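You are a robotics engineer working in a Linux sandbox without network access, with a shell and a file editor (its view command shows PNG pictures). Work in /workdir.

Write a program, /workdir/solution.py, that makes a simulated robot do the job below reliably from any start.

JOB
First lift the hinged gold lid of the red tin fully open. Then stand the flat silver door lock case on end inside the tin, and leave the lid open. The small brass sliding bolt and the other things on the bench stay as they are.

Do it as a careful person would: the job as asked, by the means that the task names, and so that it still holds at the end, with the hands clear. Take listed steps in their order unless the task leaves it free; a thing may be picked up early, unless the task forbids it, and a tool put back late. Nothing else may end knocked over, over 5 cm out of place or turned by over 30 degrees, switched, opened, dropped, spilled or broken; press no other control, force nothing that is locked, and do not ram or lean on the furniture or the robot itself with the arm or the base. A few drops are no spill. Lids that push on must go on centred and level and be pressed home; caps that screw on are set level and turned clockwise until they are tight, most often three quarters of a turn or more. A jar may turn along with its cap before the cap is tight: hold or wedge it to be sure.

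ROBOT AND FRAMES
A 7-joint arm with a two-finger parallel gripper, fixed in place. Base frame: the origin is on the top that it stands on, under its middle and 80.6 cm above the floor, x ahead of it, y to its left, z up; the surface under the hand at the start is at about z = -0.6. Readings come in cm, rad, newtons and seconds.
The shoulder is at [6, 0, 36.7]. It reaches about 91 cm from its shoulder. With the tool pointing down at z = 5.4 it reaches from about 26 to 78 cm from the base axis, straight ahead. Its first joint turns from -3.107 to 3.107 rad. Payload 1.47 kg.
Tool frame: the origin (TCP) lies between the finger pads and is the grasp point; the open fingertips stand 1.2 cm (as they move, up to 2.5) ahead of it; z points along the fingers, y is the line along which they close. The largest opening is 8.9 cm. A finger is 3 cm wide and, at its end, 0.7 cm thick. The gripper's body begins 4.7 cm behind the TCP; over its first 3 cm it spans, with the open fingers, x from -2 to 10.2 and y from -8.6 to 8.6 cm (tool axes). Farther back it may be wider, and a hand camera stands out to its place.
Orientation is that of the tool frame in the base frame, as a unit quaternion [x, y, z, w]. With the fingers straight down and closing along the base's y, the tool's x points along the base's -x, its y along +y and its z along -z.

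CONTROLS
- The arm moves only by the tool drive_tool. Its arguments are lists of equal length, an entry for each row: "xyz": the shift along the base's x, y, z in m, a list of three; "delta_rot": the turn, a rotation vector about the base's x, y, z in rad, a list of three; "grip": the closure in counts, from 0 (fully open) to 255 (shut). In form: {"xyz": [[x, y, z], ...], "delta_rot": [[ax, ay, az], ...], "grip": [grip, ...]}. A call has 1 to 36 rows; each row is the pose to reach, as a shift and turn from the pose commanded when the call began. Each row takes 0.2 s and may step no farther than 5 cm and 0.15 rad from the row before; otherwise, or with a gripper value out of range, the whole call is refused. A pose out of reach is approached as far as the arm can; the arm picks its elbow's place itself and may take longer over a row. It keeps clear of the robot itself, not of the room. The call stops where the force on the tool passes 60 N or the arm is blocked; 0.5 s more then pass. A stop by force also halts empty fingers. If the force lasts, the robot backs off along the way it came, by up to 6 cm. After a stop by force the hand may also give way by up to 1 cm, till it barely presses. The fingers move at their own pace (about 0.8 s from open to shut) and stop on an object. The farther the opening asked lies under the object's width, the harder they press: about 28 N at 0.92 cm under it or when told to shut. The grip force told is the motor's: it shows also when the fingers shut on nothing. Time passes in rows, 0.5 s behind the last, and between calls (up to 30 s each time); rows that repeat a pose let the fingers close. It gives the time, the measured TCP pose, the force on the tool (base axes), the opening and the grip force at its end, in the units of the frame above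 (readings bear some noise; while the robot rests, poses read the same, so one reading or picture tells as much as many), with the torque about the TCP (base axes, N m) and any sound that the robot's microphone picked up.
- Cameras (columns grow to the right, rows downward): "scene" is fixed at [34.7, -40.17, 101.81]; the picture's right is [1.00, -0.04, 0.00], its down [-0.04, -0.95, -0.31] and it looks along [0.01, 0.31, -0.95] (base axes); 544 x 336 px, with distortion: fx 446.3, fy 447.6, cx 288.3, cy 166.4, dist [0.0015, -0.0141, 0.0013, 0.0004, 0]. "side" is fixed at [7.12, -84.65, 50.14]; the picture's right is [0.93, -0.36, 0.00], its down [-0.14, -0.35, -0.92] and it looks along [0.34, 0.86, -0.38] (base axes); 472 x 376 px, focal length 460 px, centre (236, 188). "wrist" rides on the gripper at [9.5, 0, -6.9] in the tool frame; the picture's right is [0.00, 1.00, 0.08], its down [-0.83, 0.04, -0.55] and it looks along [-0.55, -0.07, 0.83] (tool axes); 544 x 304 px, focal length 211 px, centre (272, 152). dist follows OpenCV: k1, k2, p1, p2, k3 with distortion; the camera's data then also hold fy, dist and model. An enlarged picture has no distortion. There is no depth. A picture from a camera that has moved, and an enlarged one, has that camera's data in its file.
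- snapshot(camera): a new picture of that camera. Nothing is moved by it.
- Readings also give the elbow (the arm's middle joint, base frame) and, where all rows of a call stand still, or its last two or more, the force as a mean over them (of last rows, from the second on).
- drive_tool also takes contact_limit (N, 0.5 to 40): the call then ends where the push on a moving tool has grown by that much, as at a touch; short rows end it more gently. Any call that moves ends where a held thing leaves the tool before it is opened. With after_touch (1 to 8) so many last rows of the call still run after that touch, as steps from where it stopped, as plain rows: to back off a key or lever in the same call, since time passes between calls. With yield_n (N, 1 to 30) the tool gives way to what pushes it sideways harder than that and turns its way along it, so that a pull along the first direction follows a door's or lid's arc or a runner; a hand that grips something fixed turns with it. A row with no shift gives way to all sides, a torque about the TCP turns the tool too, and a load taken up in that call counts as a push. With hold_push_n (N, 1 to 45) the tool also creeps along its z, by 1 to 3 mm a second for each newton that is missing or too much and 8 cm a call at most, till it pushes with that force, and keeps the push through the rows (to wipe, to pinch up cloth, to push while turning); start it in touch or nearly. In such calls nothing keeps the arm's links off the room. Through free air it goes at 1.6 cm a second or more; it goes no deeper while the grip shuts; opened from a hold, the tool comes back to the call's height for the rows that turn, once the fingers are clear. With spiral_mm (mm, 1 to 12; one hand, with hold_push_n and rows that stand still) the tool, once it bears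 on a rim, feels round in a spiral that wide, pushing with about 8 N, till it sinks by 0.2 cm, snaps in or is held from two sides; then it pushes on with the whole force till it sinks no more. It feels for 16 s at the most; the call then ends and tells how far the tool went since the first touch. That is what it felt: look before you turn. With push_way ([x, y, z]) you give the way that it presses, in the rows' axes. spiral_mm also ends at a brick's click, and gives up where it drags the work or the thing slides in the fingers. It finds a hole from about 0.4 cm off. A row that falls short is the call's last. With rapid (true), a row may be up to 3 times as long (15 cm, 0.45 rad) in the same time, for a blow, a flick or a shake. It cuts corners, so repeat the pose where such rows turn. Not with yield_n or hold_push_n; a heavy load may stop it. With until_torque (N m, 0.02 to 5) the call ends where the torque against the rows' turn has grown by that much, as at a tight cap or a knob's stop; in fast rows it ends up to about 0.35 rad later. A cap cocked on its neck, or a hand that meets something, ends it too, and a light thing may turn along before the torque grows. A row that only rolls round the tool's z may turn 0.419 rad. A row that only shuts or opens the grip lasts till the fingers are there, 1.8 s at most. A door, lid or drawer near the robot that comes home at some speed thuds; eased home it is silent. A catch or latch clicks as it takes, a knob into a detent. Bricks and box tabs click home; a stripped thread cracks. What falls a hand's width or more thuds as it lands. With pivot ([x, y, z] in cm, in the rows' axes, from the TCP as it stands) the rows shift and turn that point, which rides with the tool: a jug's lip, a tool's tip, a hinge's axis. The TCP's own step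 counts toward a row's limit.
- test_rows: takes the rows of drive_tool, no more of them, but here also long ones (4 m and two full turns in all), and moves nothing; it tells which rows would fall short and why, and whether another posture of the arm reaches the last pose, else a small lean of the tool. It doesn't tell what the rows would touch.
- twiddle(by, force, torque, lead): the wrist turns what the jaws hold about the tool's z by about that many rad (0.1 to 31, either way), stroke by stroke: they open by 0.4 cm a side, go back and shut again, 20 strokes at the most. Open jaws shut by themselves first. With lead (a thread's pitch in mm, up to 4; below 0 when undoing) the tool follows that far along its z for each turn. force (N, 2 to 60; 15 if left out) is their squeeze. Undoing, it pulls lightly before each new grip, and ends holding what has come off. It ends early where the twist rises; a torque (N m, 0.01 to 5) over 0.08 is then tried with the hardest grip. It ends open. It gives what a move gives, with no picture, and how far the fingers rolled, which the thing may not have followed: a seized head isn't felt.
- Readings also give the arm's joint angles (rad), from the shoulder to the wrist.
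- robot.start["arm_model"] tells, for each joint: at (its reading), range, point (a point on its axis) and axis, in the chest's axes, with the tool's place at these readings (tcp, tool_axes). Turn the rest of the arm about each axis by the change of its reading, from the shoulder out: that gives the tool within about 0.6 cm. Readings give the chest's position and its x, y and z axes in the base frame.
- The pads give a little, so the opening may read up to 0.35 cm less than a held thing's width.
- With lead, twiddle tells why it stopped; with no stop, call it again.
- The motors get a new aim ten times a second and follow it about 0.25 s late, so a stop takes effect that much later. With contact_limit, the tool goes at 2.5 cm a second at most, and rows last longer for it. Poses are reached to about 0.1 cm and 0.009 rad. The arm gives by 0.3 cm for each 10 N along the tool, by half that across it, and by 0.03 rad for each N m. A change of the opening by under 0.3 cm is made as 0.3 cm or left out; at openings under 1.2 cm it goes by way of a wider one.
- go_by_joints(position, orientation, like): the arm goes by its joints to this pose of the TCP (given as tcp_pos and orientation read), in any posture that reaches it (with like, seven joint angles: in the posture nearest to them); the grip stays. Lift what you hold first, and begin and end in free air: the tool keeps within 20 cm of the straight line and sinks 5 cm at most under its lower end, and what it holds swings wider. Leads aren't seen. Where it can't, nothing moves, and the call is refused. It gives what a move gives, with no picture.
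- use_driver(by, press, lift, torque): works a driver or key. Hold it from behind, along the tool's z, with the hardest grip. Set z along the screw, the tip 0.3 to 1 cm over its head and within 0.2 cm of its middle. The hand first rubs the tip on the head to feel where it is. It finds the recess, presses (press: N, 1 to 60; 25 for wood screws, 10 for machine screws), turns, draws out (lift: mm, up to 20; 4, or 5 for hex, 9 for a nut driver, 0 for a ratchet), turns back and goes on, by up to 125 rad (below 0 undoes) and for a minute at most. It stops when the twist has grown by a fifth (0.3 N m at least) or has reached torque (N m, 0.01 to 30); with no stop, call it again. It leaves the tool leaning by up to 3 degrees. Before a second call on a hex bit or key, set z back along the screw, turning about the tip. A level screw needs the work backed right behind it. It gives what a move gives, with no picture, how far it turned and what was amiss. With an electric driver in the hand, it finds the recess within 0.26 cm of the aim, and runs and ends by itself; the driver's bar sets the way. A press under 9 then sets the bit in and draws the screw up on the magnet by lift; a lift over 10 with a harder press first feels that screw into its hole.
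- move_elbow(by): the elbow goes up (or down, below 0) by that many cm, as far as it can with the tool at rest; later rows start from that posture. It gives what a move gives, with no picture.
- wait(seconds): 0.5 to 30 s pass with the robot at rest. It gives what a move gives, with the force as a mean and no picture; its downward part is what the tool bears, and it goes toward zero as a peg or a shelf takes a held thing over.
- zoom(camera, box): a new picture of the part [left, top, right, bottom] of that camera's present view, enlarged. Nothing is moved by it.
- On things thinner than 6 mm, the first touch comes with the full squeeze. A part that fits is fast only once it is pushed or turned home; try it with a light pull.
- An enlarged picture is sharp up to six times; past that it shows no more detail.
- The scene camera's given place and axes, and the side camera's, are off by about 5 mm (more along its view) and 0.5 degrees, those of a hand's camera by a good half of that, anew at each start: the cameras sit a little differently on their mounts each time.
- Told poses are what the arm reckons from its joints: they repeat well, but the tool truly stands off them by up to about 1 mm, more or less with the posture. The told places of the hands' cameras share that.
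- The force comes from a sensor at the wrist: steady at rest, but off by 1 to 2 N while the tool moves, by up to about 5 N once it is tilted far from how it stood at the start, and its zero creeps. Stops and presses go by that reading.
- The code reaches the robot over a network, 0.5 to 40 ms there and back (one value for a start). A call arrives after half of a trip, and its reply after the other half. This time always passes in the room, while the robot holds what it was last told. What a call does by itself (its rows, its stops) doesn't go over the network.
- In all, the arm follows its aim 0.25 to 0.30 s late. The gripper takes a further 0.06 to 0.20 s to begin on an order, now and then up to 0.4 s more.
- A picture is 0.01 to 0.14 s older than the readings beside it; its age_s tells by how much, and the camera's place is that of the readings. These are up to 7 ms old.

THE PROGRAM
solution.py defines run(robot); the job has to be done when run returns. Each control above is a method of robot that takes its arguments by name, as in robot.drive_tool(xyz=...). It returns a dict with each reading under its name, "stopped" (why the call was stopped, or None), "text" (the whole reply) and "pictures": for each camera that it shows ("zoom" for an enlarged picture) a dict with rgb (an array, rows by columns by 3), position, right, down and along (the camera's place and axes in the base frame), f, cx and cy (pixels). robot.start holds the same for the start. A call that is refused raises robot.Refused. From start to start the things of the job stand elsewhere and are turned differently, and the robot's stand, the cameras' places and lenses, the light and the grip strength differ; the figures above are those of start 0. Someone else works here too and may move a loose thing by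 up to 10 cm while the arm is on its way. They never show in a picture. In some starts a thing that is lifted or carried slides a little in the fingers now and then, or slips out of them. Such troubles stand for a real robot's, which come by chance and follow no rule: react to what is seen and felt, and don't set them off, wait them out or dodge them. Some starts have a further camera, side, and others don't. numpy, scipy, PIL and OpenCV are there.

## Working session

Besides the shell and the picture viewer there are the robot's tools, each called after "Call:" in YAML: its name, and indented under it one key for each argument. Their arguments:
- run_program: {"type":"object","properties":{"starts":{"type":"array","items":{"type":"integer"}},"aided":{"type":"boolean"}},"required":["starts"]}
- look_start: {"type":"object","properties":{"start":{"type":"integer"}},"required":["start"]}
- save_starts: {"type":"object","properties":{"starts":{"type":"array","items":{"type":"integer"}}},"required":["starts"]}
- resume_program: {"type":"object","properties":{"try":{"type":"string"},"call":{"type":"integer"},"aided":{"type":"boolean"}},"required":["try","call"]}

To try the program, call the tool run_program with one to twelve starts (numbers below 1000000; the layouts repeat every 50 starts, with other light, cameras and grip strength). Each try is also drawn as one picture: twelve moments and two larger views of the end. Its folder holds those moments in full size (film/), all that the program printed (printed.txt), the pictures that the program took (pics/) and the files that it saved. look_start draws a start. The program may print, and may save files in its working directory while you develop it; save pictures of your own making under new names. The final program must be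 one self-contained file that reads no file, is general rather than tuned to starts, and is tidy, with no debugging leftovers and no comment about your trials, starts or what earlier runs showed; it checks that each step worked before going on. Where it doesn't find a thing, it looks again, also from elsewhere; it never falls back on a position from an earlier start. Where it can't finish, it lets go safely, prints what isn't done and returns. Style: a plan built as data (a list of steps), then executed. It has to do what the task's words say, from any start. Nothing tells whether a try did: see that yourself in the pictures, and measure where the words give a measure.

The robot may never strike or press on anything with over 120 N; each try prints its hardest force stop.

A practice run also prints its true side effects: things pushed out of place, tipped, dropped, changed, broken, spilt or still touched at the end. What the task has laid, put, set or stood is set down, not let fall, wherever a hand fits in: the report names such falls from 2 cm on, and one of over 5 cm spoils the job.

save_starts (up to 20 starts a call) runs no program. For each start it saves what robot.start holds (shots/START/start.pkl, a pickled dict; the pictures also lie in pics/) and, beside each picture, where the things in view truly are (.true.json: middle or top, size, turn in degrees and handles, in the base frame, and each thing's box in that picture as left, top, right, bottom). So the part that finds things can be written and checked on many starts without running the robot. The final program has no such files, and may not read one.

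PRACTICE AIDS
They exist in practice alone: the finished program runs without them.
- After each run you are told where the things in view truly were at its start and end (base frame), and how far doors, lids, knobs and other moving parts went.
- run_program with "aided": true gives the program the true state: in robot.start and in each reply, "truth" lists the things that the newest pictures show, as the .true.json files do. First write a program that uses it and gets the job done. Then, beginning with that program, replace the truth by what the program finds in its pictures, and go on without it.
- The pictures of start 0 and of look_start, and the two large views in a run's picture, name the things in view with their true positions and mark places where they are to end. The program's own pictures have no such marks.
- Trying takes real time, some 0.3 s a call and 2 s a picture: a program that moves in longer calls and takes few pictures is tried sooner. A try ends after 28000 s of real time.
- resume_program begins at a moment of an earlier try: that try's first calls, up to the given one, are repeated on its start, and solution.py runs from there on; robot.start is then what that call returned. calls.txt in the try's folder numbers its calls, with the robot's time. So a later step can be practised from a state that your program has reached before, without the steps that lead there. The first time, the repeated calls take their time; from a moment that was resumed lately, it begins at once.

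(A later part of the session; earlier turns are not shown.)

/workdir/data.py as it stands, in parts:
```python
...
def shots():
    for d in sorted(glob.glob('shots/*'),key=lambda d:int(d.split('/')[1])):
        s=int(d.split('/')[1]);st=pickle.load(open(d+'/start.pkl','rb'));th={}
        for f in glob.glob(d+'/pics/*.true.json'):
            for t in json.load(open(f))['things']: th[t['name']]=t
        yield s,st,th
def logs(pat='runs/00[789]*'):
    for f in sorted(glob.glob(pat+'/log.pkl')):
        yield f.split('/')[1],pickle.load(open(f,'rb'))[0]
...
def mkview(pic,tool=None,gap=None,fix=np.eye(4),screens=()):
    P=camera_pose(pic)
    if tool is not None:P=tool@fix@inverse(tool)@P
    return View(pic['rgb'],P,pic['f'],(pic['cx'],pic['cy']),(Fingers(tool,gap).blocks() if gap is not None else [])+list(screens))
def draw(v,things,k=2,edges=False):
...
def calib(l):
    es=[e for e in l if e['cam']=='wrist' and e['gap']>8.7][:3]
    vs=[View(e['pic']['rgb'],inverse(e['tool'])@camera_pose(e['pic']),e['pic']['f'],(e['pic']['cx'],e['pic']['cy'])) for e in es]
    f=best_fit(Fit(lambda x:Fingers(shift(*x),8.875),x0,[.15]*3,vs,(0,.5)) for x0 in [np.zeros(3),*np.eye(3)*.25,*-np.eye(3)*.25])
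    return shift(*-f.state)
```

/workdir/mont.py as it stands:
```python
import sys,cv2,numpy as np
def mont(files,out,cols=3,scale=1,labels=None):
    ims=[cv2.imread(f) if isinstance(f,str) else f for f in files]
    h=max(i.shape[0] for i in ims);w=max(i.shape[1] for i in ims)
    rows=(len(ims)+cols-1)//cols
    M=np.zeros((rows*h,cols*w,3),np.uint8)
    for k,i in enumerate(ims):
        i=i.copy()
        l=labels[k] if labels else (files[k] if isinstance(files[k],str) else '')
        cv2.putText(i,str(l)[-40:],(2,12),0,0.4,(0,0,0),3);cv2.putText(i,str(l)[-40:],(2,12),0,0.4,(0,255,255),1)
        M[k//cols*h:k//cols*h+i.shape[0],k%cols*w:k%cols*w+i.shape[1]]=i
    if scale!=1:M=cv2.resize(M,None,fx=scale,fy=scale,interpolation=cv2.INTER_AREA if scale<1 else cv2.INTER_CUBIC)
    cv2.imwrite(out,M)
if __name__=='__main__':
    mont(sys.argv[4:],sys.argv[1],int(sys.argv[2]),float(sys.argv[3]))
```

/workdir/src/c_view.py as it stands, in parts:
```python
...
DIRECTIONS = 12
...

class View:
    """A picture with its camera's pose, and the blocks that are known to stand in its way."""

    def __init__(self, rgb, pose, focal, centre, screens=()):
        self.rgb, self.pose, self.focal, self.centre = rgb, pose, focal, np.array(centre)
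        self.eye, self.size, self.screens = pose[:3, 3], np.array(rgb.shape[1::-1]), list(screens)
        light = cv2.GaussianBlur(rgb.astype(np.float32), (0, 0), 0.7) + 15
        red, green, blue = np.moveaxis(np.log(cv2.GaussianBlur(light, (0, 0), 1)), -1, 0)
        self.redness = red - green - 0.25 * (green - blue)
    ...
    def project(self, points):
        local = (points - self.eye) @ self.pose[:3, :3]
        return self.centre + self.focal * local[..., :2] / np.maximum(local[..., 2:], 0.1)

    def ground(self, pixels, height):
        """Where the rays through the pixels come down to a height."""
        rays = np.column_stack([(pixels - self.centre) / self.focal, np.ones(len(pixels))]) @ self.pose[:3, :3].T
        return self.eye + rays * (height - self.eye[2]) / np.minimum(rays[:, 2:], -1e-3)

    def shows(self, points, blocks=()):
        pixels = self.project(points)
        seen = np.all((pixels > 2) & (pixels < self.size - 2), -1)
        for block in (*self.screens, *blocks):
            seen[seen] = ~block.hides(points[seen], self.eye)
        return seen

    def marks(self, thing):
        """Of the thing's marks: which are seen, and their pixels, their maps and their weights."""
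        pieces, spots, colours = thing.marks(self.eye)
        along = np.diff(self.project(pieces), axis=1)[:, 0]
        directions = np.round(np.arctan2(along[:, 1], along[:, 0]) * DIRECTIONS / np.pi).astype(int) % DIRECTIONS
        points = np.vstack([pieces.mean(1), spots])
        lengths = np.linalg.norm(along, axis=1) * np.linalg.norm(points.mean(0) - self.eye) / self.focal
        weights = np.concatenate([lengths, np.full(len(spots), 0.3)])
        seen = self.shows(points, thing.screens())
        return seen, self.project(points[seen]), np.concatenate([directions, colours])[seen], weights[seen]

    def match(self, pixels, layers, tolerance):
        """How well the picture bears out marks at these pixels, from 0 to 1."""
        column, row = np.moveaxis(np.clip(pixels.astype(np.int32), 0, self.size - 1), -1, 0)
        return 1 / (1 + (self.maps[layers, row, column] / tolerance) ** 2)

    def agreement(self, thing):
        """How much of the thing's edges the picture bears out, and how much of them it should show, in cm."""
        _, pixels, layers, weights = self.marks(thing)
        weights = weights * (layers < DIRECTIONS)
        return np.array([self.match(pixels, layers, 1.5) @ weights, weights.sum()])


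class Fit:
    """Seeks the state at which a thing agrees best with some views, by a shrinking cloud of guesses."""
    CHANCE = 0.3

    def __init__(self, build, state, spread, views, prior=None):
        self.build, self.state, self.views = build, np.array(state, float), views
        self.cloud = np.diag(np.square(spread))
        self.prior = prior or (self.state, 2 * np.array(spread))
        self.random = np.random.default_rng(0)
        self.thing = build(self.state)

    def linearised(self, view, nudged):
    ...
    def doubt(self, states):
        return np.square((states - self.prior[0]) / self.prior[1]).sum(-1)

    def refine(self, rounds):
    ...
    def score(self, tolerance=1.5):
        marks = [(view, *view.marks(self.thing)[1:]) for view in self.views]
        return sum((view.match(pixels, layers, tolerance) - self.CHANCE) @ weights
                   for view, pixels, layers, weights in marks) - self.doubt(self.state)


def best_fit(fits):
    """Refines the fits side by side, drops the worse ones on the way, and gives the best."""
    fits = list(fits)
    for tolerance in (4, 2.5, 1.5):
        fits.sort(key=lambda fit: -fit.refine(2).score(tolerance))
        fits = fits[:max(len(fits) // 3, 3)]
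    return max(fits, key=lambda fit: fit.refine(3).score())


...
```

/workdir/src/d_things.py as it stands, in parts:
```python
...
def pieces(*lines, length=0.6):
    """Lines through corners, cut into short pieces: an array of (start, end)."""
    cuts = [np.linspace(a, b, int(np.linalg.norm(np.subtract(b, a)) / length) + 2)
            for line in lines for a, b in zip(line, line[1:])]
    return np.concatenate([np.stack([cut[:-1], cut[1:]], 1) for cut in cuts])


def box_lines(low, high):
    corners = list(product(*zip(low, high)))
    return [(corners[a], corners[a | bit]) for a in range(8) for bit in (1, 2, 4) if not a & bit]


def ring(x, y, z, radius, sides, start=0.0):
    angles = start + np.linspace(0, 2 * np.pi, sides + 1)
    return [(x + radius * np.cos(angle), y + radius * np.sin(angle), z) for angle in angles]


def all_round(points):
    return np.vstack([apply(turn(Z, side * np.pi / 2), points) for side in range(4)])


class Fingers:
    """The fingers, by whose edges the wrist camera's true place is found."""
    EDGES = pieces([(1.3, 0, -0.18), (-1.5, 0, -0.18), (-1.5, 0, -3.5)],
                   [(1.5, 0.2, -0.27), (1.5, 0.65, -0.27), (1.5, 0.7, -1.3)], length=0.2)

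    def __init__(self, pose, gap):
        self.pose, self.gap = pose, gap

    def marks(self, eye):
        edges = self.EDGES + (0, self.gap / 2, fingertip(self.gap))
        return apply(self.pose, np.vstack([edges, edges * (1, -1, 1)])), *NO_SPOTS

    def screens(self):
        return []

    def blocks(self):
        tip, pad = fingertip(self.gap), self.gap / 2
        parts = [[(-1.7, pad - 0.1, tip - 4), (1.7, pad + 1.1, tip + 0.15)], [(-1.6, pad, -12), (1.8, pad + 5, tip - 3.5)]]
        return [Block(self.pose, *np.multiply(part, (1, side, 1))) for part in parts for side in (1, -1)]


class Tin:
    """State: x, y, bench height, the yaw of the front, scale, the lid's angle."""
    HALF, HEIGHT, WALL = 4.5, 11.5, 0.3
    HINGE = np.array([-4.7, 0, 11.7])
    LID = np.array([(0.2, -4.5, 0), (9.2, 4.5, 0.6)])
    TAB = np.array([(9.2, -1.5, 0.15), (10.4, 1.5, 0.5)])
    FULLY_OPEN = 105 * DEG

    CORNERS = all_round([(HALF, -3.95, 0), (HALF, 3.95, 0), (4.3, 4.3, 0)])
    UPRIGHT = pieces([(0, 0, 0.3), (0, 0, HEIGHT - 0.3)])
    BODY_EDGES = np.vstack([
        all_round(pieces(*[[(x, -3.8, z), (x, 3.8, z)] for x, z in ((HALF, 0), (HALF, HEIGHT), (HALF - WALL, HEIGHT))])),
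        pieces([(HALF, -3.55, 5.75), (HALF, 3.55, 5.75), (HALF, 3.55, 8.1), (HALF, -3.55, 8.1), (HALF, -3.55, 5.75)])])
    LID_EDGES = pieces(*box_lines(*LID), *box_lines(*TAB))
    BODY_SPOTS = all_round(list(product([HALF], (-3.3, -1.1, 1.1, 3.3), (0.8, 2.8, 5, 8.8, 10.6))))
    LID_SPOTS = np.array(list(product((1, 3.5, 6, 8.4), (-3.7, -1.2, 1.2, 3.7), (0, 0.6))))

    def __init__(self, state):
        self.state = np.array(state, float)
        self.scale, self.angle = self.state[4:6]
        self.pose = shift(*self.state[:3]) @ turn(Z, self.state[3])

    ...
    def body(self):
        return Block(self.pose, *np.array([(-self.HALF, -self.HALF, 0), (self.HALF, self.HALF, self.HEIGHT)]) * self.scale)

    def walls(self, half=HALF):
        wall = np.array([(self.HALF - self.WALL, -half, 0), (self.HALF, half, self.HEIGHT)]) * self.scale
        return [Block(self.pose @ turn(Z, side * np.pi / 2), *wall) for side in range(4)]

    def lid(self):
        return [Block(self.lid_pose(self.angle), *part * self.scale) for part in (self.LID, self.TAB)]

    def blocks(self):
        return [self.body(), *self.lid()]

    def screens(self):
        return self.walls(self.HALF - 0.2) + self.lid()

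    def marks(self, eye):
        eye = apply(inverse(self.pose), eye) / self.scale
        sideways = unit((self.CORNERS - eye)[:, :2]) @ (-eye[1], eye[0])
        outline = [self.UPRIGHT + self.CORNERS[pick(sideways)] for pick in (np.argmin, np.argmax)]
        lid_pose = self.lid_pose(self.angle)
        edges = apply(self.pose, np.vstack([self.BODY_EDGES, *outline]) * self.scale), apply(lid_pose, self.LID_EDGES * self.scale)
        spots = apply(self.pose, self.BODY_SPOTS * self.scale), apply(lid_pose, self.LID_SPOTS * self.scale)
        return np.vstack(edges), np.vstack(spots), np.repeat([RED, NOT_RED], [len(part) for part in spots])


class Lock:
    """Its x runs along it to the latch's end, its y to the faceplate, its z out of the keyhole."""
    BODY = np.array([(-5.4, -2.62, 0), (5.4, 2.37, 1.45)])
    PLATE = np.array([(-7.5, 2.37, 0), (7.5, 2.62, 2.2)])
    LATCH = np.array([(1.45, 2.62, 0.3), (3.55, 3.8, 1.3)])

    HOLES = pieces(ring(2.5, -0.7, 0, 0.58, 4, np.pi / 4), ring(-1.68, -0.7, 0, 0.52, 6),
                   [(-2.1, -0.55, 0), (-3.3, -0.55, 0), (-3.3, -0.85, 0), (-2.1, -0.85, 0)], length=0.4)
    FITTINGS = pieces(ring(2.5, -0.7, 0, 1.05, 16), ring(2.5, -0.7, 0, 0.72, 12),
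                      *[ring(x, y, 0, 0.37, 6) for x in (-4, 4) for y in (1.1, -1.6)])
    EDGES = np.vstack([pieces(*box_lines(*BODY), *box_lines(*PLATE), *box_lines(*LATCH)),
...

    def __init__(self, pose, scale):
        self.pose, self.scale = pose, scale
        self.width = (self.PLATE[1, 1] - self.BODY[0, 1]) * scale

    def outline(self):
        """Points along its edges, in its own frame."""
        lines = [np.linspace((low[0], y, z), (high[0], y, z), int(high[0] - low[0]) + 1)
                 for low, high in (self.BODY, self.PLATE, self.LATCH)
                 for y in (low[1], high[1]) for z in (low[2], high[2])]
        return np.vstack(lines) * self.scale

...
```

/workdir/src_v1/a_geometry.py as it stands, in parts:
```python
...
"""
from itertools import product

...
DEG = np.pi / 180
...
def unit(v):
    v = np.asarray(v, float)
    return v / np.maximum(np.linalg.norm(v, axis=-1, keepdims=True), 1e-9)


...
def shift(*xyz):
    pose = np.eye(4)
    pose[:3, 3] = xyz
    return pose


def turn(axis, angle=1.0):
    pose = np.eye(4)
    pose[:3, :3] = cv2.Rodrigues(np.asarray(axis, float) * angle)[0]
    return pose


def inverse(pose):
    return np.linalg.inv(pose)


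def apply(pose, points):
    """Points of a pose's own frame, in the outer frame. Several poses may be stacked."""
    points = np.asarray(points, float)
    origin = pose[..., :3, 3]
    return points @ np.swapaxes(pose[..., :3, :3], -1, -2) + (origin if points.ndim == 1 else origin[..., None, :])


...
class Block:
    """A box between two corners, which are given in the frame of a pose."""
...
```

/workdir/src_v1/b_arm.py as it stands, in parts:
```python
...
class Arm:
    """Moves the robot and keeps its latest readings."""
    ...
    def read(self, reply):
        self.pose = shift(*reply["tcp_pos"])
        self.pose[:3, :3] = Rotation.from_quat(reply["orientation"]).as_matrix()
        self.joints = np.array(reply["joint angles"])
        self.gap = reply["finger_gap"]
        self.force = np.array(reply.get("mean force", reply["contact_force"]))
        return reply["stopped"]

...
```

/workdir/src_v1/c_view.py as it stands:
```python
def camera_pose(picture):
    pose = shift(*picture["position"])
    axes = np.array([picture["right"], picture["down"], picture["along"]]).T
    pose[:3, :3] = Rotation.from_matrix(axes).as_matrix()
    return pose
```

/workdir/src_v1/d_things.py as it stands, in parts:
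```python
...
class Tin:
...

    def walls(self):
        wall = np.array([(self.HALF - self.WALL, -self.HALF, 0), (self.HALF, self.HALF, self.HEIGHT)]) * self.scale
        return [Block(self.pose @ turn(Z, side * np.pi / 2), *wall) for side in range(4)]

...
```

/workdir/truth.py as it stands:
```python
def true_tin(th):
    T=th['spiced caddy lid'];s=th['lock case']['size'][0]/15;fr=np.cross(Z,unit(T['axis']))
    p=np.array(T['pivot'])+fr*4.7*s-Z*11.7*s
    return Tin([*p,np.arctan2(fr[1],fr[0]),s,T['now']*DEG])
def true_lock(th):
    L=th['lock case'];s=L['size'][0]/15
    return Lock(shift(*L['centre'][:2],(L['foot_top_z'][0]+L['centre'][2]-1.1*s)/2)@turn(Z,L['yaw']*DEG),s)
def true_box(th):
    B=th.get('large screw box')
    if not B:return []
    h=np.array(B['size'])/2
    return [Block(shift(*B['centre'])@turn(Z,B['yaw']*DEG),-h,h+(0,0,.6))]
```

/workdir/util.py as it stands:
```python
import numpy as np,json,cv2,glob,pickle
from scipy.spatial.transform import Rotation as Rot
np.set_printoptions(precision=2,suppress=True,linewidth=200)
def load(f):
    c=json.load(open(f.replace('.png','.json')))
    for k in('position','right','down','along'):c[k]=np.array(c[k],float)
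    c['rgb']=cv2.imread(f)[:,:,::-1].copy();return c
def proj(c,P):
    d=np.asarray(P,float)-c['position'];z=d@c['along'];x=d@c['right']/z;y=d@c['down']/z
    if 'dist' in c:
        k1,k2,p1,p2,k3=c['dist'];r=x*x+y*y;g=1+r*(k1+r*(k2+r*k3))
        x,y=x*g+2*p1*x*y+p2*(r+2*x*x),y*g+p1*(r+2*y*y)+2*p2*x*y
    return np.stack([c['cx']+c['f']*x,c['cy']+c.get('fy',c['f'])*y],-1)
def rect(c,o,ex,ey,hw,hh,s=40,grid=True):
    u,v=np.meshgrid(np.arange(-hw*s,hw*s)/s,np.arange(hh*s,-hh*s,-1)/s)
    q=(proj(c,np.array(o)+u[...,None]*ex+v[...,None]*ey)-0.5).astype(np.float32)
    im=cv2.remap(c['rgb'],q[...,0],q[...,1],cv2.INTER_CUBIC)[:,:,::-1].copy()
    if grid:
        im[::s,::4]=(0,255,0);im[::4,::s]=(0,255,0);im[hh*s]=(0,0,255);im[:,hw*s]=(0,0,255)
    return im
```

```bash
cd /workdir && python - <<'EOF'
s=open('src/d_things.py').read()
s=s.replace("""    EDGES = pieces([(1.3, 0, -0.18), (-1.5, 0, -0.18), (-1.5, 0, -3.5)],
                   [(1.5, 0.2, -0.27), (1.5, 0.65, -0.27), (1.5, 0.7, -1.3)], length=0.2)""","""    EDGES = pieces([(1.3, 0, -0.14), (-1.47, 0, -0.14), (-1.47, 0, -3.5)],
                   [(1.53, 0.2, -0.23), (1.53, 0.65, -0.23), (1.53, 0.7, -1.3)], length=0.2)""")
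a=s.index("    CORNERS = all_round");b=s.index("    LID_EDGES")
s=s[:a]+'''    CORNERS = all_round([(4.45, -3.95, 0), (4.45, 3.95, 0), (4.3, 4.3, 0)])
    UPRIGHT = pieces([(0, 0, 0.3), (0, 0, HEIGHT - 0.3)])
    FOOT_AND_RIM = all_round(pieces(*[[(4.35, -3.8, z), (4.35, 3.8, z)] for z in (0, HEIGHT)]))
    LABEL = pieces([(4.45, -3.5, 5.7), (4.45, 3.5, 5.7), (4.45, 3.5, 8.05), (4.45, -3.5, 8.05), (4.45, -3.5, 5.7)])
'''+s[b:]
s=s.replace("np.vstack([self.BODY_EDGES, *outline])","np.vstack([self.FOOT_AND_RIM, self.LABEL, *outline])")
s=s.replace("""        return self.walls(self.HALF - 0.2) + self.lid()""","""        cross = np.array([(-4.3, -3.85, -0.5), (4.3, 3.85, self.HEIGHT)]) * self.scale
        return [Block(self.pose @ turn(Z, yaw), *cross) for yaw in (0, np.pi / 2)] + self.lid()""")
s=s.replace("def walls(self, half=HALF):","def walls(self):").replace("(self.HALF - self.WALL, -half, 0), (self.HALF, half,","(self.HALF - self.WALL, -self.HALF, 0), (self.HALF, self.HALF,")
a=s.index("    BODY = np.array([(-5.4");b=s.index("    def __init__(self, pose, scale)")
s=s[:a]+'''    BODY = np.array([(-5.45, -2.6, 0), (5.45, 2.37, 1.45)])
    PLATE = np.array([(-7.5, 2.37, 0), (7.5, 2.62, 2.2)])
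    LATCH = np.array([(1.55, 2.62, 0.5), (3.65, 3.84, 1.3)])

    KEYHOLE = pieces(ring(-1.72, -0.7, 0, 0.5, 6), [(-2.1, -0.55, 0), (-3.3, -0.55, 0), (-3.3, -0.85, 0), (-2.1, -0.85, 0)])
    HUB = pieces(ring(2.5, -0.7, 0, 0.56, 4, np.pi / 4), ring(2.5, -0.7, 0, 1.06, 16))
    EDGES = np.vstack([pieces(*box_lines(*BODY), *box_lines(*PLATE), *box_lines(*LATCH)),
                       KEYHOLE, HUB, KEYHOLE + BODY[1] * Z, HUB + BODY[1] * Z])

'''+s[b:]
open('src/d_things.py','w').write(s)
EOF
cat > src/e_find.py <<'EOF'
# ---------------------------------------------------------------- finding things in pictures

REACH = 105     # nothing is sought farther from the base than this


def peaks(image, apart, count):
    """The pixels of an image's highest peaks, the highest first."""
    rows, columns = np.nonzero(image == ndimage.maximum_filter(image, apart))
    order = np.argsort(-image[rows, columns])[:count]
    return np.column_stack([columns, rows])[order]


def fit_tin(views, place, bench, known=None):
    """The best fit of the tin near a place, whichever way it is turned and however far it is open."""
    scale, sure = (known.scale, (0.15, 0.008)) if known else (1, (1, 0.08))
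    guesses = [(*place[:2], bench, yaw * DEG, scale, angle * DEG) for yaw in range(0, 360, 30) for angle in (10, 55, 100)]
    return best_fit(Fit(Tin, guess, (2, 2, sure[0] / 2, 0.25, sure[1] / 2, 0.2), views) for guess in guesses)


def spot_tins(view, bench):
    """What might be the tin among the red patches of a view, the likeliest first."""
    redness = cv2.GaussianBlur(np.clip(view.redness, -0.05, 0.3), (0, 0), 5)
    pixels = peaks(redness, 41, 8)
    places = view.ground(pixels[redness[pixels[:, 1], pixels[:, 0]] > -0.02], bench + Tin.HEIGHT / 2)
    fits = [fit_tin([view], place, bench) for place in places[np.linalg.norm(places, axis=1) < REACH][:5]]
    return [fit.thing for fit in sorted(fits, key=Fit.score, reverse=True) if fit.score() > 25]


def lying_lock(state, rest):
    """State: x, y, bench height, yaw, scale."""
    return Lock(shift(*state[:3]) @ turn(Z, state[3]) @ rest, state[4])


def from_above(view, height, density=5):
    """The view as its camera would show it if it pointed straight down, with so many pixels to the cm."""
    grid = np.array(list(product(np.linspace(0, 1, 12), repeat=2))) * view.size
    shown = view.ground(grid, height)
    drop = view.eye[2] - height
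    shown = shown[(np.linalg.norm(shown, axis=1) < REACH) & (np.linalg.norm(shown - view.eye, axis=1) < 2 * drop)]
    if len(shown) < 10:
        return None
    pose, focal = shift(*view.eye) @ turn(X, np.pi), density * drop
    shown = density * apply(inverse(pose), shown)[:, :2]
    pixels = np.stack(np.meshgrid(*[np.arange(low, high) + 0.5 for low, high in zip(shown.min(0), shown.max(0))]), -1)
    source = view.project(apply(pose, np.dstack([pixels / density, np.full(pixels.shape[:2], drop)]))) - 0.5
    rgb = cv2.remap(view.rgb, source.astype(np.float32), None, cv2.INTER_CUBIC, borderMode=cv2.BORDER_REPLICATE)
    return View(rgb, pose, focal, -shown.min(0))


def spot_locks(view, bench, rests=(np.eye(4),)):
    """Fits of what might be the lying lock in a view, the likeliest first."""
    plan = from_above(view, bench + 1.5)
    if plan is None:
        return []
    closeness = 1 / (1 + (plan.maps[:DIRECTIONS] / 2) ** 2)
    closeness -= 0.7 * cv2.blur(closeness.mean(0), (15, 15))
    margin, (width, height) = 70, plan.size
    closeness = np.pad(closeness, ((0, 0), (margin, margin), (margin, margin)))
    middle = plan.ground(plan.size[None] / 2, bench + 1.5)[0]
    guesses = []
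    for rest, yaw in product(rests, np.arange(0, 360, 6) * DEG):
        _, pixels, layers, weights = plan.marks(lying_lock((*middle[:2], bench, yaw, 1), rest))
        corners = np.round(pixels - plan.size / 2).astype(int) + margin
        total = sum(np.float32(weight) * closeness[layer, top:top + height, left:left + width]
                    for (left, top), layer, weight in zip(corners, layers, weights))
        for pixel in peaks(total, 25, 2):
            place = plan.ground(pixel[None] + 0.5, bench + 1.5)[0]
            guesses.append((total[pixel[1], pixel[0]], (*place[:2], bench, yaw, 1), rest))
    guesses.sort(key=lambda guess: -guess[0])
    fits = [Fit(partial(lying_lock, rest=rest), state, (0.4, 0.4, 0.1, 0.06, 0.04), [view]).refine(4)
            for _, state, rest in guesses[:24]]
    return sorted(fits, key=Fit.score, reverse=True)


def find_carton(views, lock):
    """The blue box beside the lock, as a list of one block or none."""
    places = apply(lock.pose, ring(0, 0, 0, 15, 8)[1:])
    guesses = [(*place[:2], lock.pose[2, 3], yaw * DEG, 16.3, 12.8, 8.9) for place in places for yaw in range(0, 180, 45)]
    fit = best_fit(Fit(Carton, guess, (4, 4, 0.1, 0.3, 0.7, 0.6, 0.4), views) for guess in guesses)
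    return fit


EOF
sed -i 's/^from itertools import product/from collections import Counter, namedtuple\nfrom functools import partial\nfrom itertools import product/; /least_squares/d' src/a_geometry.py
cat > /tmp/d1.py <<'EOF'
exec(open('data.py').read())
for s,st,th in shots():
    if 'lock case' not in th: continue
    class r:start=st
    A=Arm(r);T=true_tin(th);L=true_lock(th);o=f'{s}:'
    for cam in('wrist','scene'):
        v=mkview(st['pictures'][cam],*((A.pose,A.gap) if cam=='wrist' else ()))
        t=time.time();F=spot_locks(v,T.state[2]);t=time.time()-t
        good=[f.score() for f in F if np.linalg.norm(f.thing.pose[:2,3]-L.pose[:2,3])<3];bad=[f.score() for f in F if np.linalg.norm(f.thing.pose[:2,3]-L.pose[:2,3])>=3]
        o+=f" | {cam} vis {v.shows(apply(L.pose,L.outline())).mean():.1f} lock {max(good,default=0):.0f}/{max(bad,default=0):.0f} {t:.1f}s"
        if cam=='wrist':
            t=time.time();F=spot_tins(v,-.5);t=time.time()-t
            o+=f" tinvis {v.shows(T.body().corners()).mean():.1f} "+' '.join(('*' if np.linalg.norm(f.state[:2]-T.state[:2])<4 else '')+'%.0f'%Fit(Tin,f.state,np.ones(6),[v]).score() for f in F)+f' {t:.1f}s'
    print(o,flush=True)
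EOF
python /tmp/d1.py
```

```text
0: | wrist vis 1.0 lock 36/30 1.7s tinvis 0.5 *39 1.8s | scene vis 1.0 lock 42/53 2.1s
1: | wrist vis 1.0 lock 45/34 1.5s tinvis 0.0  1.5s | scene vis 1.0 lock 43/26 3.2s
2: | wrist vis 1.0 lock 45/38 1.5s tinvis 1.0 *57 2.1s | scene vis 1.0 lock 63/40 4.8s
3: | wrist vis 1.0 lock 52/36 1.8s tinvis 0.0 32 2.3s | scene vis 1.0 lock 67/25 4.3s
4: | wrist vis 1.0 lock 39/61 1.8s tinvis 0.8 *65 44 2.0s | scene vis 1.0 lock 76/56 4.4s
5: | wrist vis 0.2 lock 0/32 1.5s tinvis 1.0 *111 *110 1.6s | scene vis 1.0 lock 56/39 3.1s
6: | wrist vis 1.0 lock 51/34 1.6s tinvis 0.2  1.9s | scene vis 1.0 lock 46/34 2.8s
7: | wrist vis 1.0 lock 39/41 1.6s tinvis 0.0  0.5s | scene vis 1.0 lock 0/23 3.4s
8: | wrist vis 0.4 lock 0/21 1.7s tinvis 0.9 *55 1.6s | scene vis 1.0 lock 34/33 3.2s
9: | wrist vis 0.8 lock 30/42 1.9s tinvis 0.5 *56 *56 *56 2.6s | scene vis 1.0 lock 49/22 2.7s
10: | wrist vis 1.0 lock 63/50 2.1s tinvis 1.0 *75 33 1.1s | scene vis 1.0 lock 47/29 3.9s
11: | wrist vis 1.0 lock 60/31 2.2s tinvis 0.0  1.4s | scene vis 1.0 lock 62/61 3.2s
12: | wrist vis 1.0 lock 45/28 2.1s tinvis 1.0 *60 46 43 2.7s | scene vis 1.0 lock 74/39 3.6s
13: | wrist vis 0.0 lock 0/41 1.5s tinvis 1.0 *69 0.6s | scene vis 1.0 lock 53/48 4.2s
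14: | wrist vis 1.0 lock 36/41 1.8s tinvis 1.0 *65 31 27 2.9s | scene vis 1.0 lock 55/27 2.7s
15: | wrist vis 1.0 lock 44/39 1.6s tinvis 0.0 33 1.6s | scene vis 1.0 lock 54/30 2.6s
16: | wrist vis 1.0 lock 41/31 1.4s tinvis 0.0  1.4s | scene vis 1.0 lock 52/13 3.8s
17: | wrist vis 0.0 lock 0/48 1.7s tinvis 1.0 *78 38 30 2.4s | scene vis 1.0 lock 58/47 2.9s
18: | wrist vis 1.0 lock 39/33 1.4s tinvis 1.0 *72 1.5s | scene vis 1.0 lock 34/27 2.1s
19: | wrist vis 0.3 lock 15/33 1.8s tinvis 1.0 *72 *72 43 2.3s | scene vis 1.0 lock 44/34 3.2s
20: | wrist vis 0.7 lock 25/36 1.7s tinvis 1.0 *64 1.4s | scene vis 1.0 lock 51/42 4.3s
21: | wrist vis 1.0 lock 38/59 1.7s tinvis 0.9 *56 0.8s | scene vis 1.0 lock 50/65 3.7s
22: | wrist vis 1.0 lock 37/36 1.4s tinvis 1.0 *74 35 1.3s | scene vis 1.0 lock 55/29 3.2s
23: | wrist vis 1.0 lock 42/42 1.7s tinvis 0.2 53 36 40 2.5s | scene vis 1.0 lock 37/34 3.3s
24: | wrist vis 1.0 lock 27/36 1.5s tinvis 1.0 *90 1.0s | scene vis 1.0 lock 58/33 3.3s
25: | wrist vis 1.0 lock 41/32 1.8s tinvis 1.0 *79 2.2s | scene vis 1.0 lock 64/25 2.3s
26: | wrist vis 0.9 lock 41/57 1.6s tinvis 1.0 *73 *72 1.3s | scene vis 1.0 lock 59/40 3.8s
27: | wrist vis 1.0 lock 29/42 1.7s tinvis 1.0 *83 1.5s | scene vis 1.0 lock 52/22 4.5s
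28: | wrist vis 1.0 lock 36/42 1.5s tinvis 1.0 *57 38 2.0s | scene vis 1.0 lock 0/10 2.7s
29: | wrist vis 1.0 lock 41/33 1.5s tinvis 1.0 *83 *83 37 2.1s | scene vis 1.0 lock 52/34 2.7s
30: | wrist vis 1.0 lock 40/38 1.4s tinvis 1.0 *90 37 27 1.5s | scene vis 1.0 lock 49/25 2.7s
31: | wrist vis 0.8 lock 24/59 1.6s tinvis 1.0 *58 42 33 29 2.2s | scene vis 1.0 lock 47/42 2.3s
32: | wrist vis 1.0 lock 64/40 1.4s tinvis 0.0  0.9s | scene vis 1.0 lock 53/54 2.0s
33: | wrist vis 1.0 lock 41/25 1.5s tinvis 1.0 *69 2.1s | scene vis 1.0 lock 73/36 2.7s
34: | wrist vis 1.0 lock 50/60 1.9s tinvis 1.0 *60 57 47 2.2s | scene vis 1.0 lock 39/32 2.3s
35: | wrist vis 1.0 lock 41/30 1.6s tinvis 1.0 *88 0.5s | scene vis 1.0 lock 85/49 3.7s
36: | wrist vis 1.0 lock 68/28 1.4s tinvis 0.5 *75 *74 *69 1.6s | scene vis 1.0 lock 52/13 1.9s
37: | wrist vis 1.0 lock 28/30 1.1s tinvis 1.0 *90 *89 0.9s | scene vis 1.0 lock 72/24 1.9s
38: | wrist vis 1.0 lock 49/20 1.3s tinvis 0.9 35 1.2s | scene vis 1.0 lock 37/22 2.4s
39: | wrist vis 0.6 lock 0/66 1.4s tinvis 1.0 86 *77 0.9s | scene vis 1.0 lock 42/5 2.1s
50: | wrist vis 0.1 lock 0/33 1.4s tinvis 1.0 *70 0.8s | scene vis 1.0 lock 72/43 4.3s
60: | wrist vis 0.4 lock 0/57 1.5s tinvis 1.0 *63 *63 0.8s | scene vis 1.0 lock 67/34 2.5s
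61: | wrist vis 1.0 lock 36/32 1.4s tinvis 1.0 *57 1.5s | scene vis 1.0 lock 44/3 3.2s
77: | wrist vis 1.0 lock 0/43 1.7s tinvis 1.0 *86 35 33 1.4s | scene vis 1.0 lock 81/42 4.5s
85: | wrist vis 0.0 lock 0/53 1.6s tinvis 1.0  0.0s | scene vis 1.0 lock 55/10 3.4s
100: | wrist vis 0.7 lock 25/44 1.3s tinvis 0.9 *69 0.7s | scene vis 1.0 lock 56/88 3.8s
```

```bash
cd /workdir && python - <<'EOF'
s=open('src/c_view.py').read()
a=s.index("    def agreement");b=s.index("class Fit")
s=s[:a]+'''    def agreement(self, thing, tolerance=1.5):
        """By how much the picture bears out the thing's marks better than chance would, and how much it could."""
        _, pixels, layers, weights = self.marks(thing)
        aside = pixels + 7 * unit([(1, 0), (1, 1), (0, 1), (-1, 1), (-1, 0), (-1, -1), (0, -1), (1, -1)])[:, None]
        chance = np.where(layers < DIRECTIONS, np.median(self.match(aside, layers, tolerance), 0), 0.5)
        return np.array([(self.match(pixels, layers, tolerance) - np.maximum(chance, 0.25)) @ weights, weights.sum()])


'''+s[b:]
s=s.replace("    CHANCE = 0.3\n","")
a=s.index("        marks = [(view, *view.marks");b=s.index("def best_fit")
s=s[:a]+'''        return sum(view.agreement(self.thing, tolerance)[0] for view in self.views) - self.doubt(self.state)


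'''+s[b:]
open('src/c_view.py','w').write(s)
EOF
sed -i 's/fit.score() > 25/fit.score() > 15/' src/e_find.py; python /tmp/d1.py | sed 's/ [0-9.]*s\b//g; s/wrist vis//; s/scene vis 1.0//'
```

```text
0: |  1.0 lock 34/17 tinvis 0.5 *37 24 |  lock 36/59
1: |  1.0 lock 43/40 tinvis 0.0 23 |  lock 40/30
2: |  1.0 lock 37/41 tinvis 1.0 *54 |  lock 57/47
3: |  1.0 lock 45/32 tinvis 0.0 33 35 26 |  lock 51/24
4: |  1.0 lock 31/61 tinvis 0.8 *61 40 25 |  lock 69/57
5: |  0.2 lock 0/32 tinvis 1.0 *101 *100 27 |  lock 45/37
6: |  1.0 lock 43/20 tinvis 0.2 23 18 |  lock 41/39
7: |  1.0 lock 34/27 tinvis 0.0  |  lock 0/25
8: |  0.4 lock 0/18 tinvis 0.9 *52 22 18 |  lock 35/23
9: |  0.8 lock 25/46 tinvis 0.5 *54 *55 *54 |  lock 46/22
10: |  1.0 lock 52/23 tinvis 1.0 *66 25 |  lock 40/17
11: |  1.0 lock 50/35 tinvis 0.0 24 20 |  lock 45/69
12: |  1.0 lock 32/26 tinvis 1.0 *59 33 29 |  lock 55/28
13: |  0.0 lock 0/26 tinvis 1.0 *58 |  lock 48/55
14: |  1.0 lock 31/27 tinvis 1.0 *67 29 24 25 |  lock 47/24
15: |  1.0 lock 43/33 tinvis 0.0 25 |  lock 47/30
16: |  1.0 lock 38/21 tinvis 0.0 18 |  lock 37/18
17: |  0.0 lock 0/30 tinvis 1.0 *72 32 18 18 |  lock 51/55
18: |  1.0 lock 33/36 tinvis 1.0 *76 23 |  lock 29/30
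19: |  0.3 lock 10/14 tinvis 1.0 *62 *62 40 18 |  lock 32/40
20: |  0.7 lock 23/32 tinvis 1.0 *65 |  lock 49/48
21: |  1.0 lock 32/40 tinvis 0.9 *56 |  lock 50/69
22: |  1.0 lock 26/42 tinvis 1.0 *66 31 |  lock 39/34
23: |  1.0 lock 36/33 tinvis 0.2 37 27 25 *22 23 |  lock 33/23
24: |  1.0 lock 20/42 tinvis 1.0 *90 29 |  lock 53/33
25: |  1.0 lock 39/26 tinvis 1.0 *70 18 |  lock 59/31
26: |  0.9 lock 32/53 tinvis 1.0 *61 *61 |  lock 55/45
27: |  1.0 lock 23/45 tinvis 1.0 *78 19 |  lock 51/27
28: |  1.0 lock 33/49 tinvis 1.0 *56 41 |  lock 0/12
29: |  1.0 lock 30/33 tinvis 1.0 *79 *80 18 |  lock 43/29
30: |  1.0 lock 36/29 tinvis 1.0 *78 32 29 |  lock 42/22
31: |  0.8 lock 21/37 tinvis 1.0 *59 37 22 |  lock 39/49
32: |  1.0 lock 60/37 tinvis 0.0 18 |  lock 47/51
33: |  1.0 lock 31/30 tinvis 1.0 *64 18 |  lock 53/34
34: |  1.0 lock 44/34 tinvis 1.0 *62 |  lock 39/22
35: |  1.0 lock 29/34 tinvis 1.0 *83 |  lock 57/18
36: |  1.0 lock 62/19 tinvis 0.5 *73 *72 *68 |  lock 43/18
37: |  1.0 lock 29/30 tinvis 1.0 *86 *85 |  lock 52/30
38: |  1.0 lock 50/19 tinvis 0.9 29 18 |  lock 36/23
39: |  0.6 lock 0/47 tinvis 1.0 *78 26 |  lock 32/9
50: |  0.1 lock 0/11 tinvis 1.0 *61 |  lock 53/51
60: |  0.4 lock 0/23 tinvis 1.0 *58 *57 |  lock 55/40
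61: |  1.0 lock 25/20 tinvis 1.0 *58 |  lock 31/6
77: |  1.0 lock 0/39 tinvis 1.0 *84 22 |  lock 59/45
85: |  0.0 lock 0/30 tinvis 1.0  |  lock 45/15
100: |  0.7 lock 21/24 tinvis 0.9 *60 |  lock 48/98
```

```bash
cd /workdir && cat > /tmp/d2.py <<'EOF'
exec(open('data.py').read())
ims=[]
for s,st,th in shots():
  for cam in('wrist','scene'):
    if (s,cam[0]) not in [(0,'s'),(4,'w'),(11,'s'),(21,'s'),(100,'s'),(26,'w'),(24,'w'),(28,'s'),(7,'s')]:continue
    class r:start=st
    A=Arm(r);T=true_tin(th);L=true_lock(th)
    v=mkview(st['pictures'][cam],*((A.pose,A.gap) if cam=='wrist' else ()))
    F=spot_locks(v,T.state[2]);ims.append(draw(v,[F[0].thing],1));print(s,v.agreement(F[0].thing),F[0].state,v.agreement(L))
mont(ims,'/tmp/m.png',3,1.15)
EOF
python /tmp/d2.py
```

```text
0 [ 59.44 149.72] [ 91.04 -10.39  -0.58   0.54   0.97] [ 17.   105.68]
4 [ 61.88 206.62] [20.47 -3.01 -0.5   1.65  1.02] [19.   96.86]
7 [ 25.05 109.44] [27.08 17.85 -0.71  5.4   1.01] [-14.38 113.64]
11 [ 70.76 162.89] [47.46 30.85 -0.47  1.59  0.89] [ 14.84 101.53]
21 [ 69.55 154.21] [-12.92  17.23  -0.96   3.43   0.96] [ 12.65 106.03]
24 [ 42.02 149.35] [69.17 -7.42 -0.98  5.49  0.99] [14.65 95.83]
26 [ 53.38 143.09] [74.82 14.15 -0.95  3.85  0.96] [ 31.86 107.1 ]
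28 [12.29 30.48] [-42.06 -45.92  -0.41   0.82   0.96] [20.45 97.84]
100 [ 99.82 205.97] [-54.59  36.97  -0.56   2.73   1.1 ] [ 30.56 108.28]
```

View /tmp/m.png

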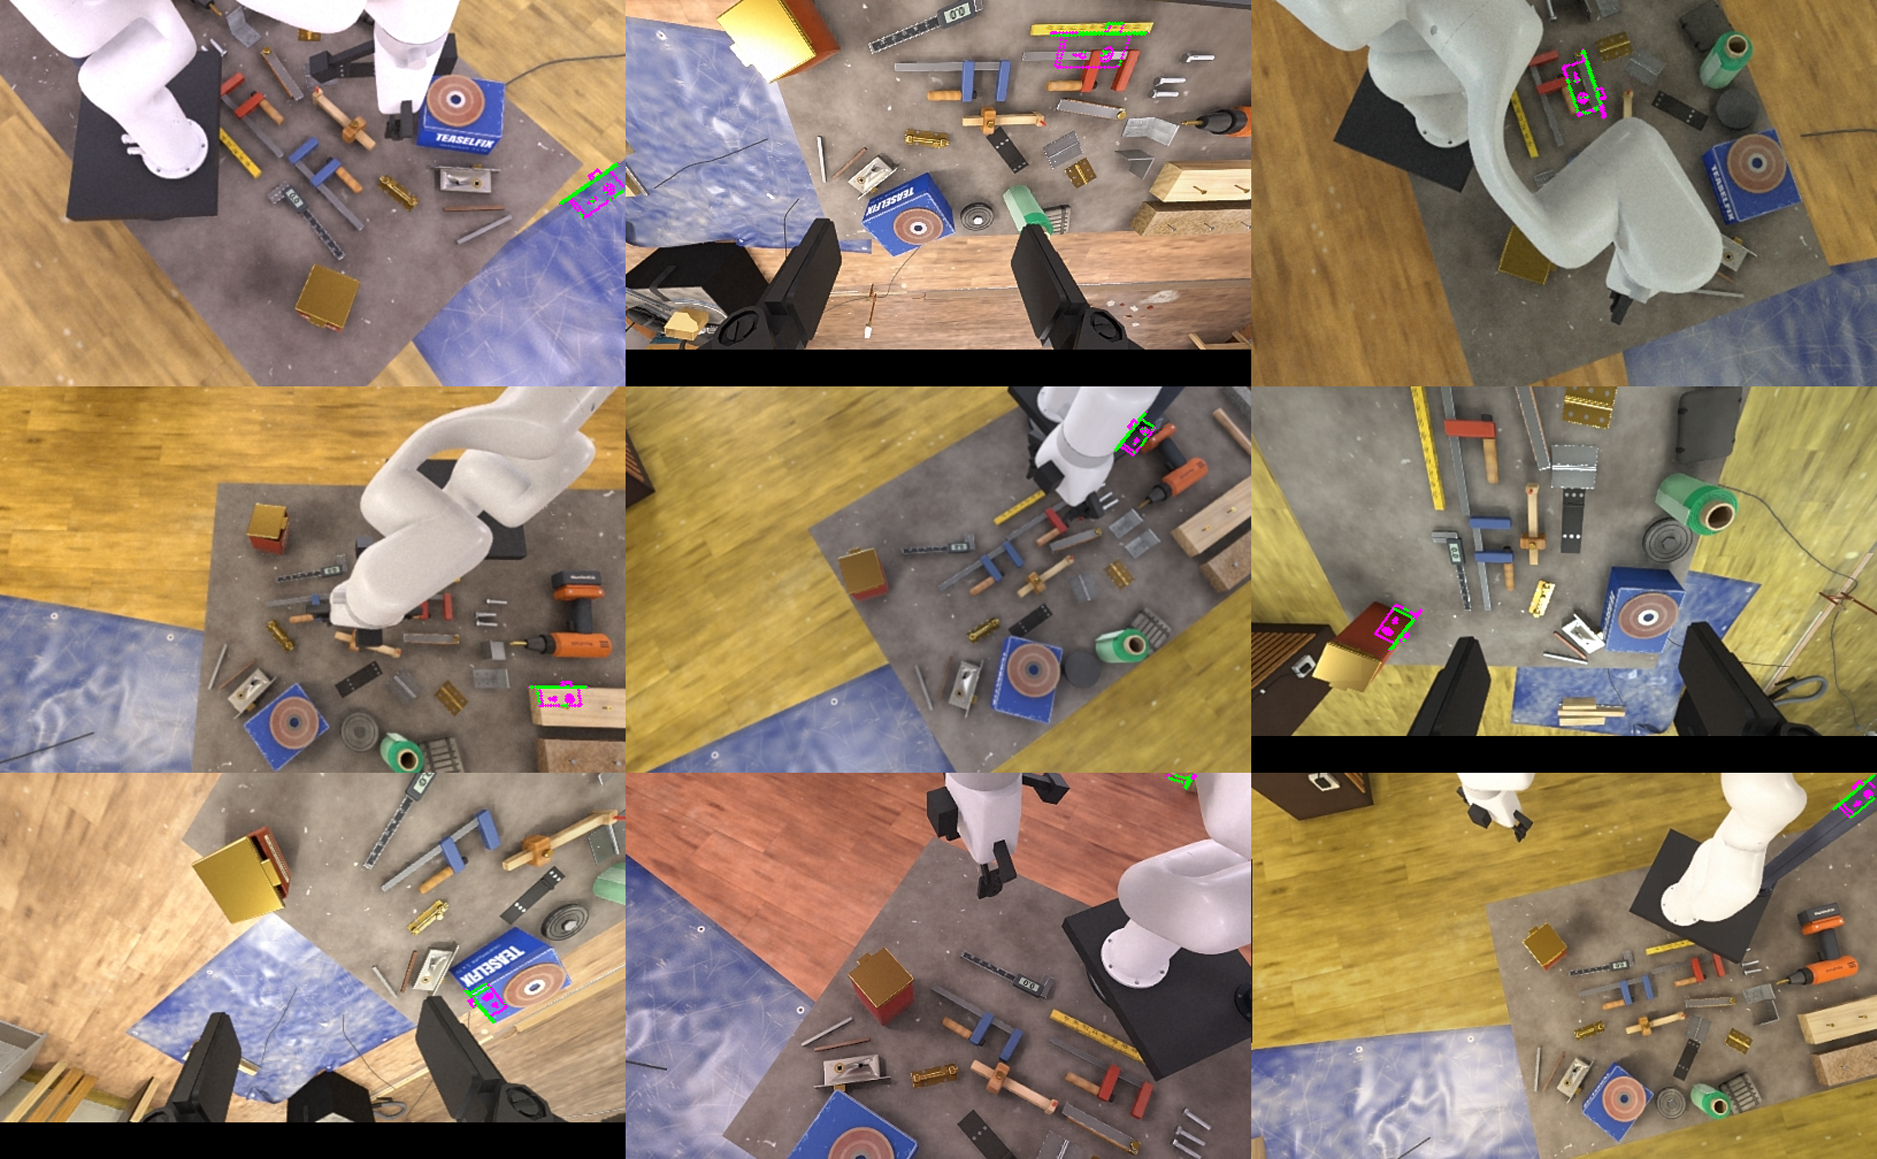

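```bash
cd /workdir && python - <<'EOF'
s=open('src/c_view.py').read()
a=s.index("    def marks");b=s.index("    def match")
s=s[:a]+'''    def marks(self, thing):
        """Of the thing's marks: which are seen, and their pixels, their maps and their weights."""
        edges, spots, colours = thing.marks(self.eye)
        points = np.vstack([edges.mean(1), spots])
        seen = self.shows(points, thing.screens())
        start, end = (self.project(edges[seen[:len(edges)]]) @ (1, 1j)).astype(np.complex64).T
        directions = np.round(np.angle(end - start) * DIRECTIONS / np.pi).astype(int) % DIRECTIONS
        lengths = shared_lengths(start, end) * np.linalg.norm(points.mean(0) - self.eye) / self.focal
        colours = colours[seen[len(edges):]]
        return seen, self.project(points[seen]), np.append(directions, colours), np.append(lengths, np.full(len(colours), 0.3))

'''+s[b:]
s=s.replace('''class View:''','''def shared_lengths(start, end):
    """The lengths of pieces between complex pixels. Pieces that fall on one another share their length."""
    lengths = np.abs(end - start) + 1e-3
    heading, middle = (end - start) / lengths, (end + start) / 2
    offset = (middle[:, None] - middle) * heading.conj()
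    overlap = np.maximum(1 - np.abs(offset.real) / lengths, 0) * np.maximum(1 - np.abs(offset.imag) / 3, 0)
    return lengths / np.maximum((overlap * (np.abs((heading[:, None] * heading.conj()).imag) < 0.3)).sum(1), 1)


class View:''')
open('src/c_view.py','w').write(s)
s=open('src/d_things.py').read()
s=s.replace("""    EDGES = np.vstack([pieces(*box_lines(*BODY), *box_lines(*PLATE), *box_lines(*LATCH)),
                       KEYHOLE, HUB, KEYHOLE + BODY[1] * Z, HUB + BODY[1] * Z])""","""    CASE = pieces(*[(a, b) for a, b in box_lines(*BODY) if a[1] < 0], *box_lines(*PLATE), *box_lines(*LATCH), length=0.8)
    EDGES = np.vstack([CASE, KEYHOLE, HUB, KEYHOLE + BODY[1] * Z, HUB + BODY[1] * Z])""")
open('src/d_things.py','w').write(s)
EOF
cat > /tmp/d1.py <<'EOF'
exec(open('data.py').read())
o=''
for s,st,th in shots():
    if 'lock case' not in th: continue
    class r:start=st
    A=Arm(r);T=true_tin(th);L=true_lock(th);o+=f' |{s}:'
    for cam in('wrist','scene'):
        v=mkview(st['pictures'][cam],*((A.pose,A.gap) if cam=='wrist' else ()))
        if v.shows(apply(L.pose,L.outline())).mean()<.9:o+=' -';continue
        t=time.time();F=spot_locks(v,T.state[2]);t=time.time()-t
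        good=[f.score() for f in F if np.linalg.norm(f.thing.pose[:2,3]-L.pose[:2,3])<3];bad=[f.score() for f in F if np.linalg.norm(f.thing.pose[:2,3]-L.pose[:2,3])>=3]
        o+=f" {max(good,default=0):.0f}/{max(bad,default=0):.0f}"
print(o,t)
for n,l in logs('runs/00[89]*'):
    if len(l)<10:continue
    fix=calib(l);o=n
    for e in l:
        if e['tag'] not in('survey','lock'):continue
        L=true_lock(e['th']);v=mkview(e['pic'],e['tool'],e['gap'],fix,true_tin(e['th']).blocks())
        if v.shows(apply(L.pose,L.outline())).mean()<.9:continue
        t=time.time();F=spot_locks(v,L.pose[2,3]+.1);t=time.time()-t
        ok=lambda f:np.linalg.norm(f.thing.pose-L.pose)<.6
        o+=f" {e['tag']} {max([f.score() for f in F if ok(f)],default=0):.0f}/{max([f.score() for f in F if not ok(f)],default=0):.0f} of {v.agreement(L)[1]:.0f}"
    print(o,'%.1f'%t)
EOF
python /tmp/d1.py
```

```text
 |0: 22/14 24/10 |1: 34/19 29/17 |2: 27/18 30/21 |3: 31/14 31/21 |4: 22/16 26/0 |5: - 30/18 |6: 30/13 30/14 |7: 23/18 13/15 |8: - 24/15 |9: - 26/16 |10: 29/8 29/16 |11: 27/21 25/19 |12: 21/13 27/19 |13: - 25/15 |14: 24/14 32/12 |15: 31/12 32/12 |16: 28/12 21/12 |17: - 27/17 |18: 23/14 19/14 |19: - 23/15 |20: - 31/24 |21: 23/15 28/12 |22: 21/17 27/13 |23: 24/14 24/16 |24: 16/18 32/12 |25: 26/15 32/14 |26: - 33/17 |27: 16/15 33/16 |28: 24/21 26/2 |29: 23/17 31/13 |30: 30/21 31/11 |31: - 28/1 |32: 29/9 29/15 |33: 20/14 26/15 |34: 26/1 26/15 |35: 21/19 25/22 |36: 30/10 29/13 |37: 22/20 25/17 |38: 34/19 27/13 |39: - 22/17 |50: - 24/15 |60: - 33/10 |61: 21/10 23/16 |77: 0/19 24/18 |85: - 28/16 |100: - 26/19 3.4533557891845703
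008_start10 lock 41/16 of 81 lock 30/13 of 82 lock 41/13 of 81 lock 41/9 of 80 0.6
009_start0 survey 45/14 of 128 survey 21/14 of 68 lock 36/13 of 69 lock 25/11 of 76 lock 36/14 of 69 0.7
009_start24 survey 25/16 of 62 lock 42/17 of 79 lock 30/14 of 84 lock 39/16 of 78 0.6
009_start27 survey 0/29 of 93 survey 0/27 of 92 lock 42/17 of 79 lock 29/12 of 85 lock 39/14 of 80 lock 46/20 of 78 0.5
009_start28 survey 20/12 of 64 lock 34/18 of 72 lock 30/14 of 67 lock 38/16 of 72 0.6
009_start3 survey 19/14 of 64 lock 39/4 of 79 lock 36/10 of 86 lock 39/14 of 78 lock 40/16 of 78 0.7
009_start37 survey 33/13 of 80 lock 34/13 of 65 lock 25/13 of 73 lock 34/13 of 65 lock 33/15 of 65 0.6
```

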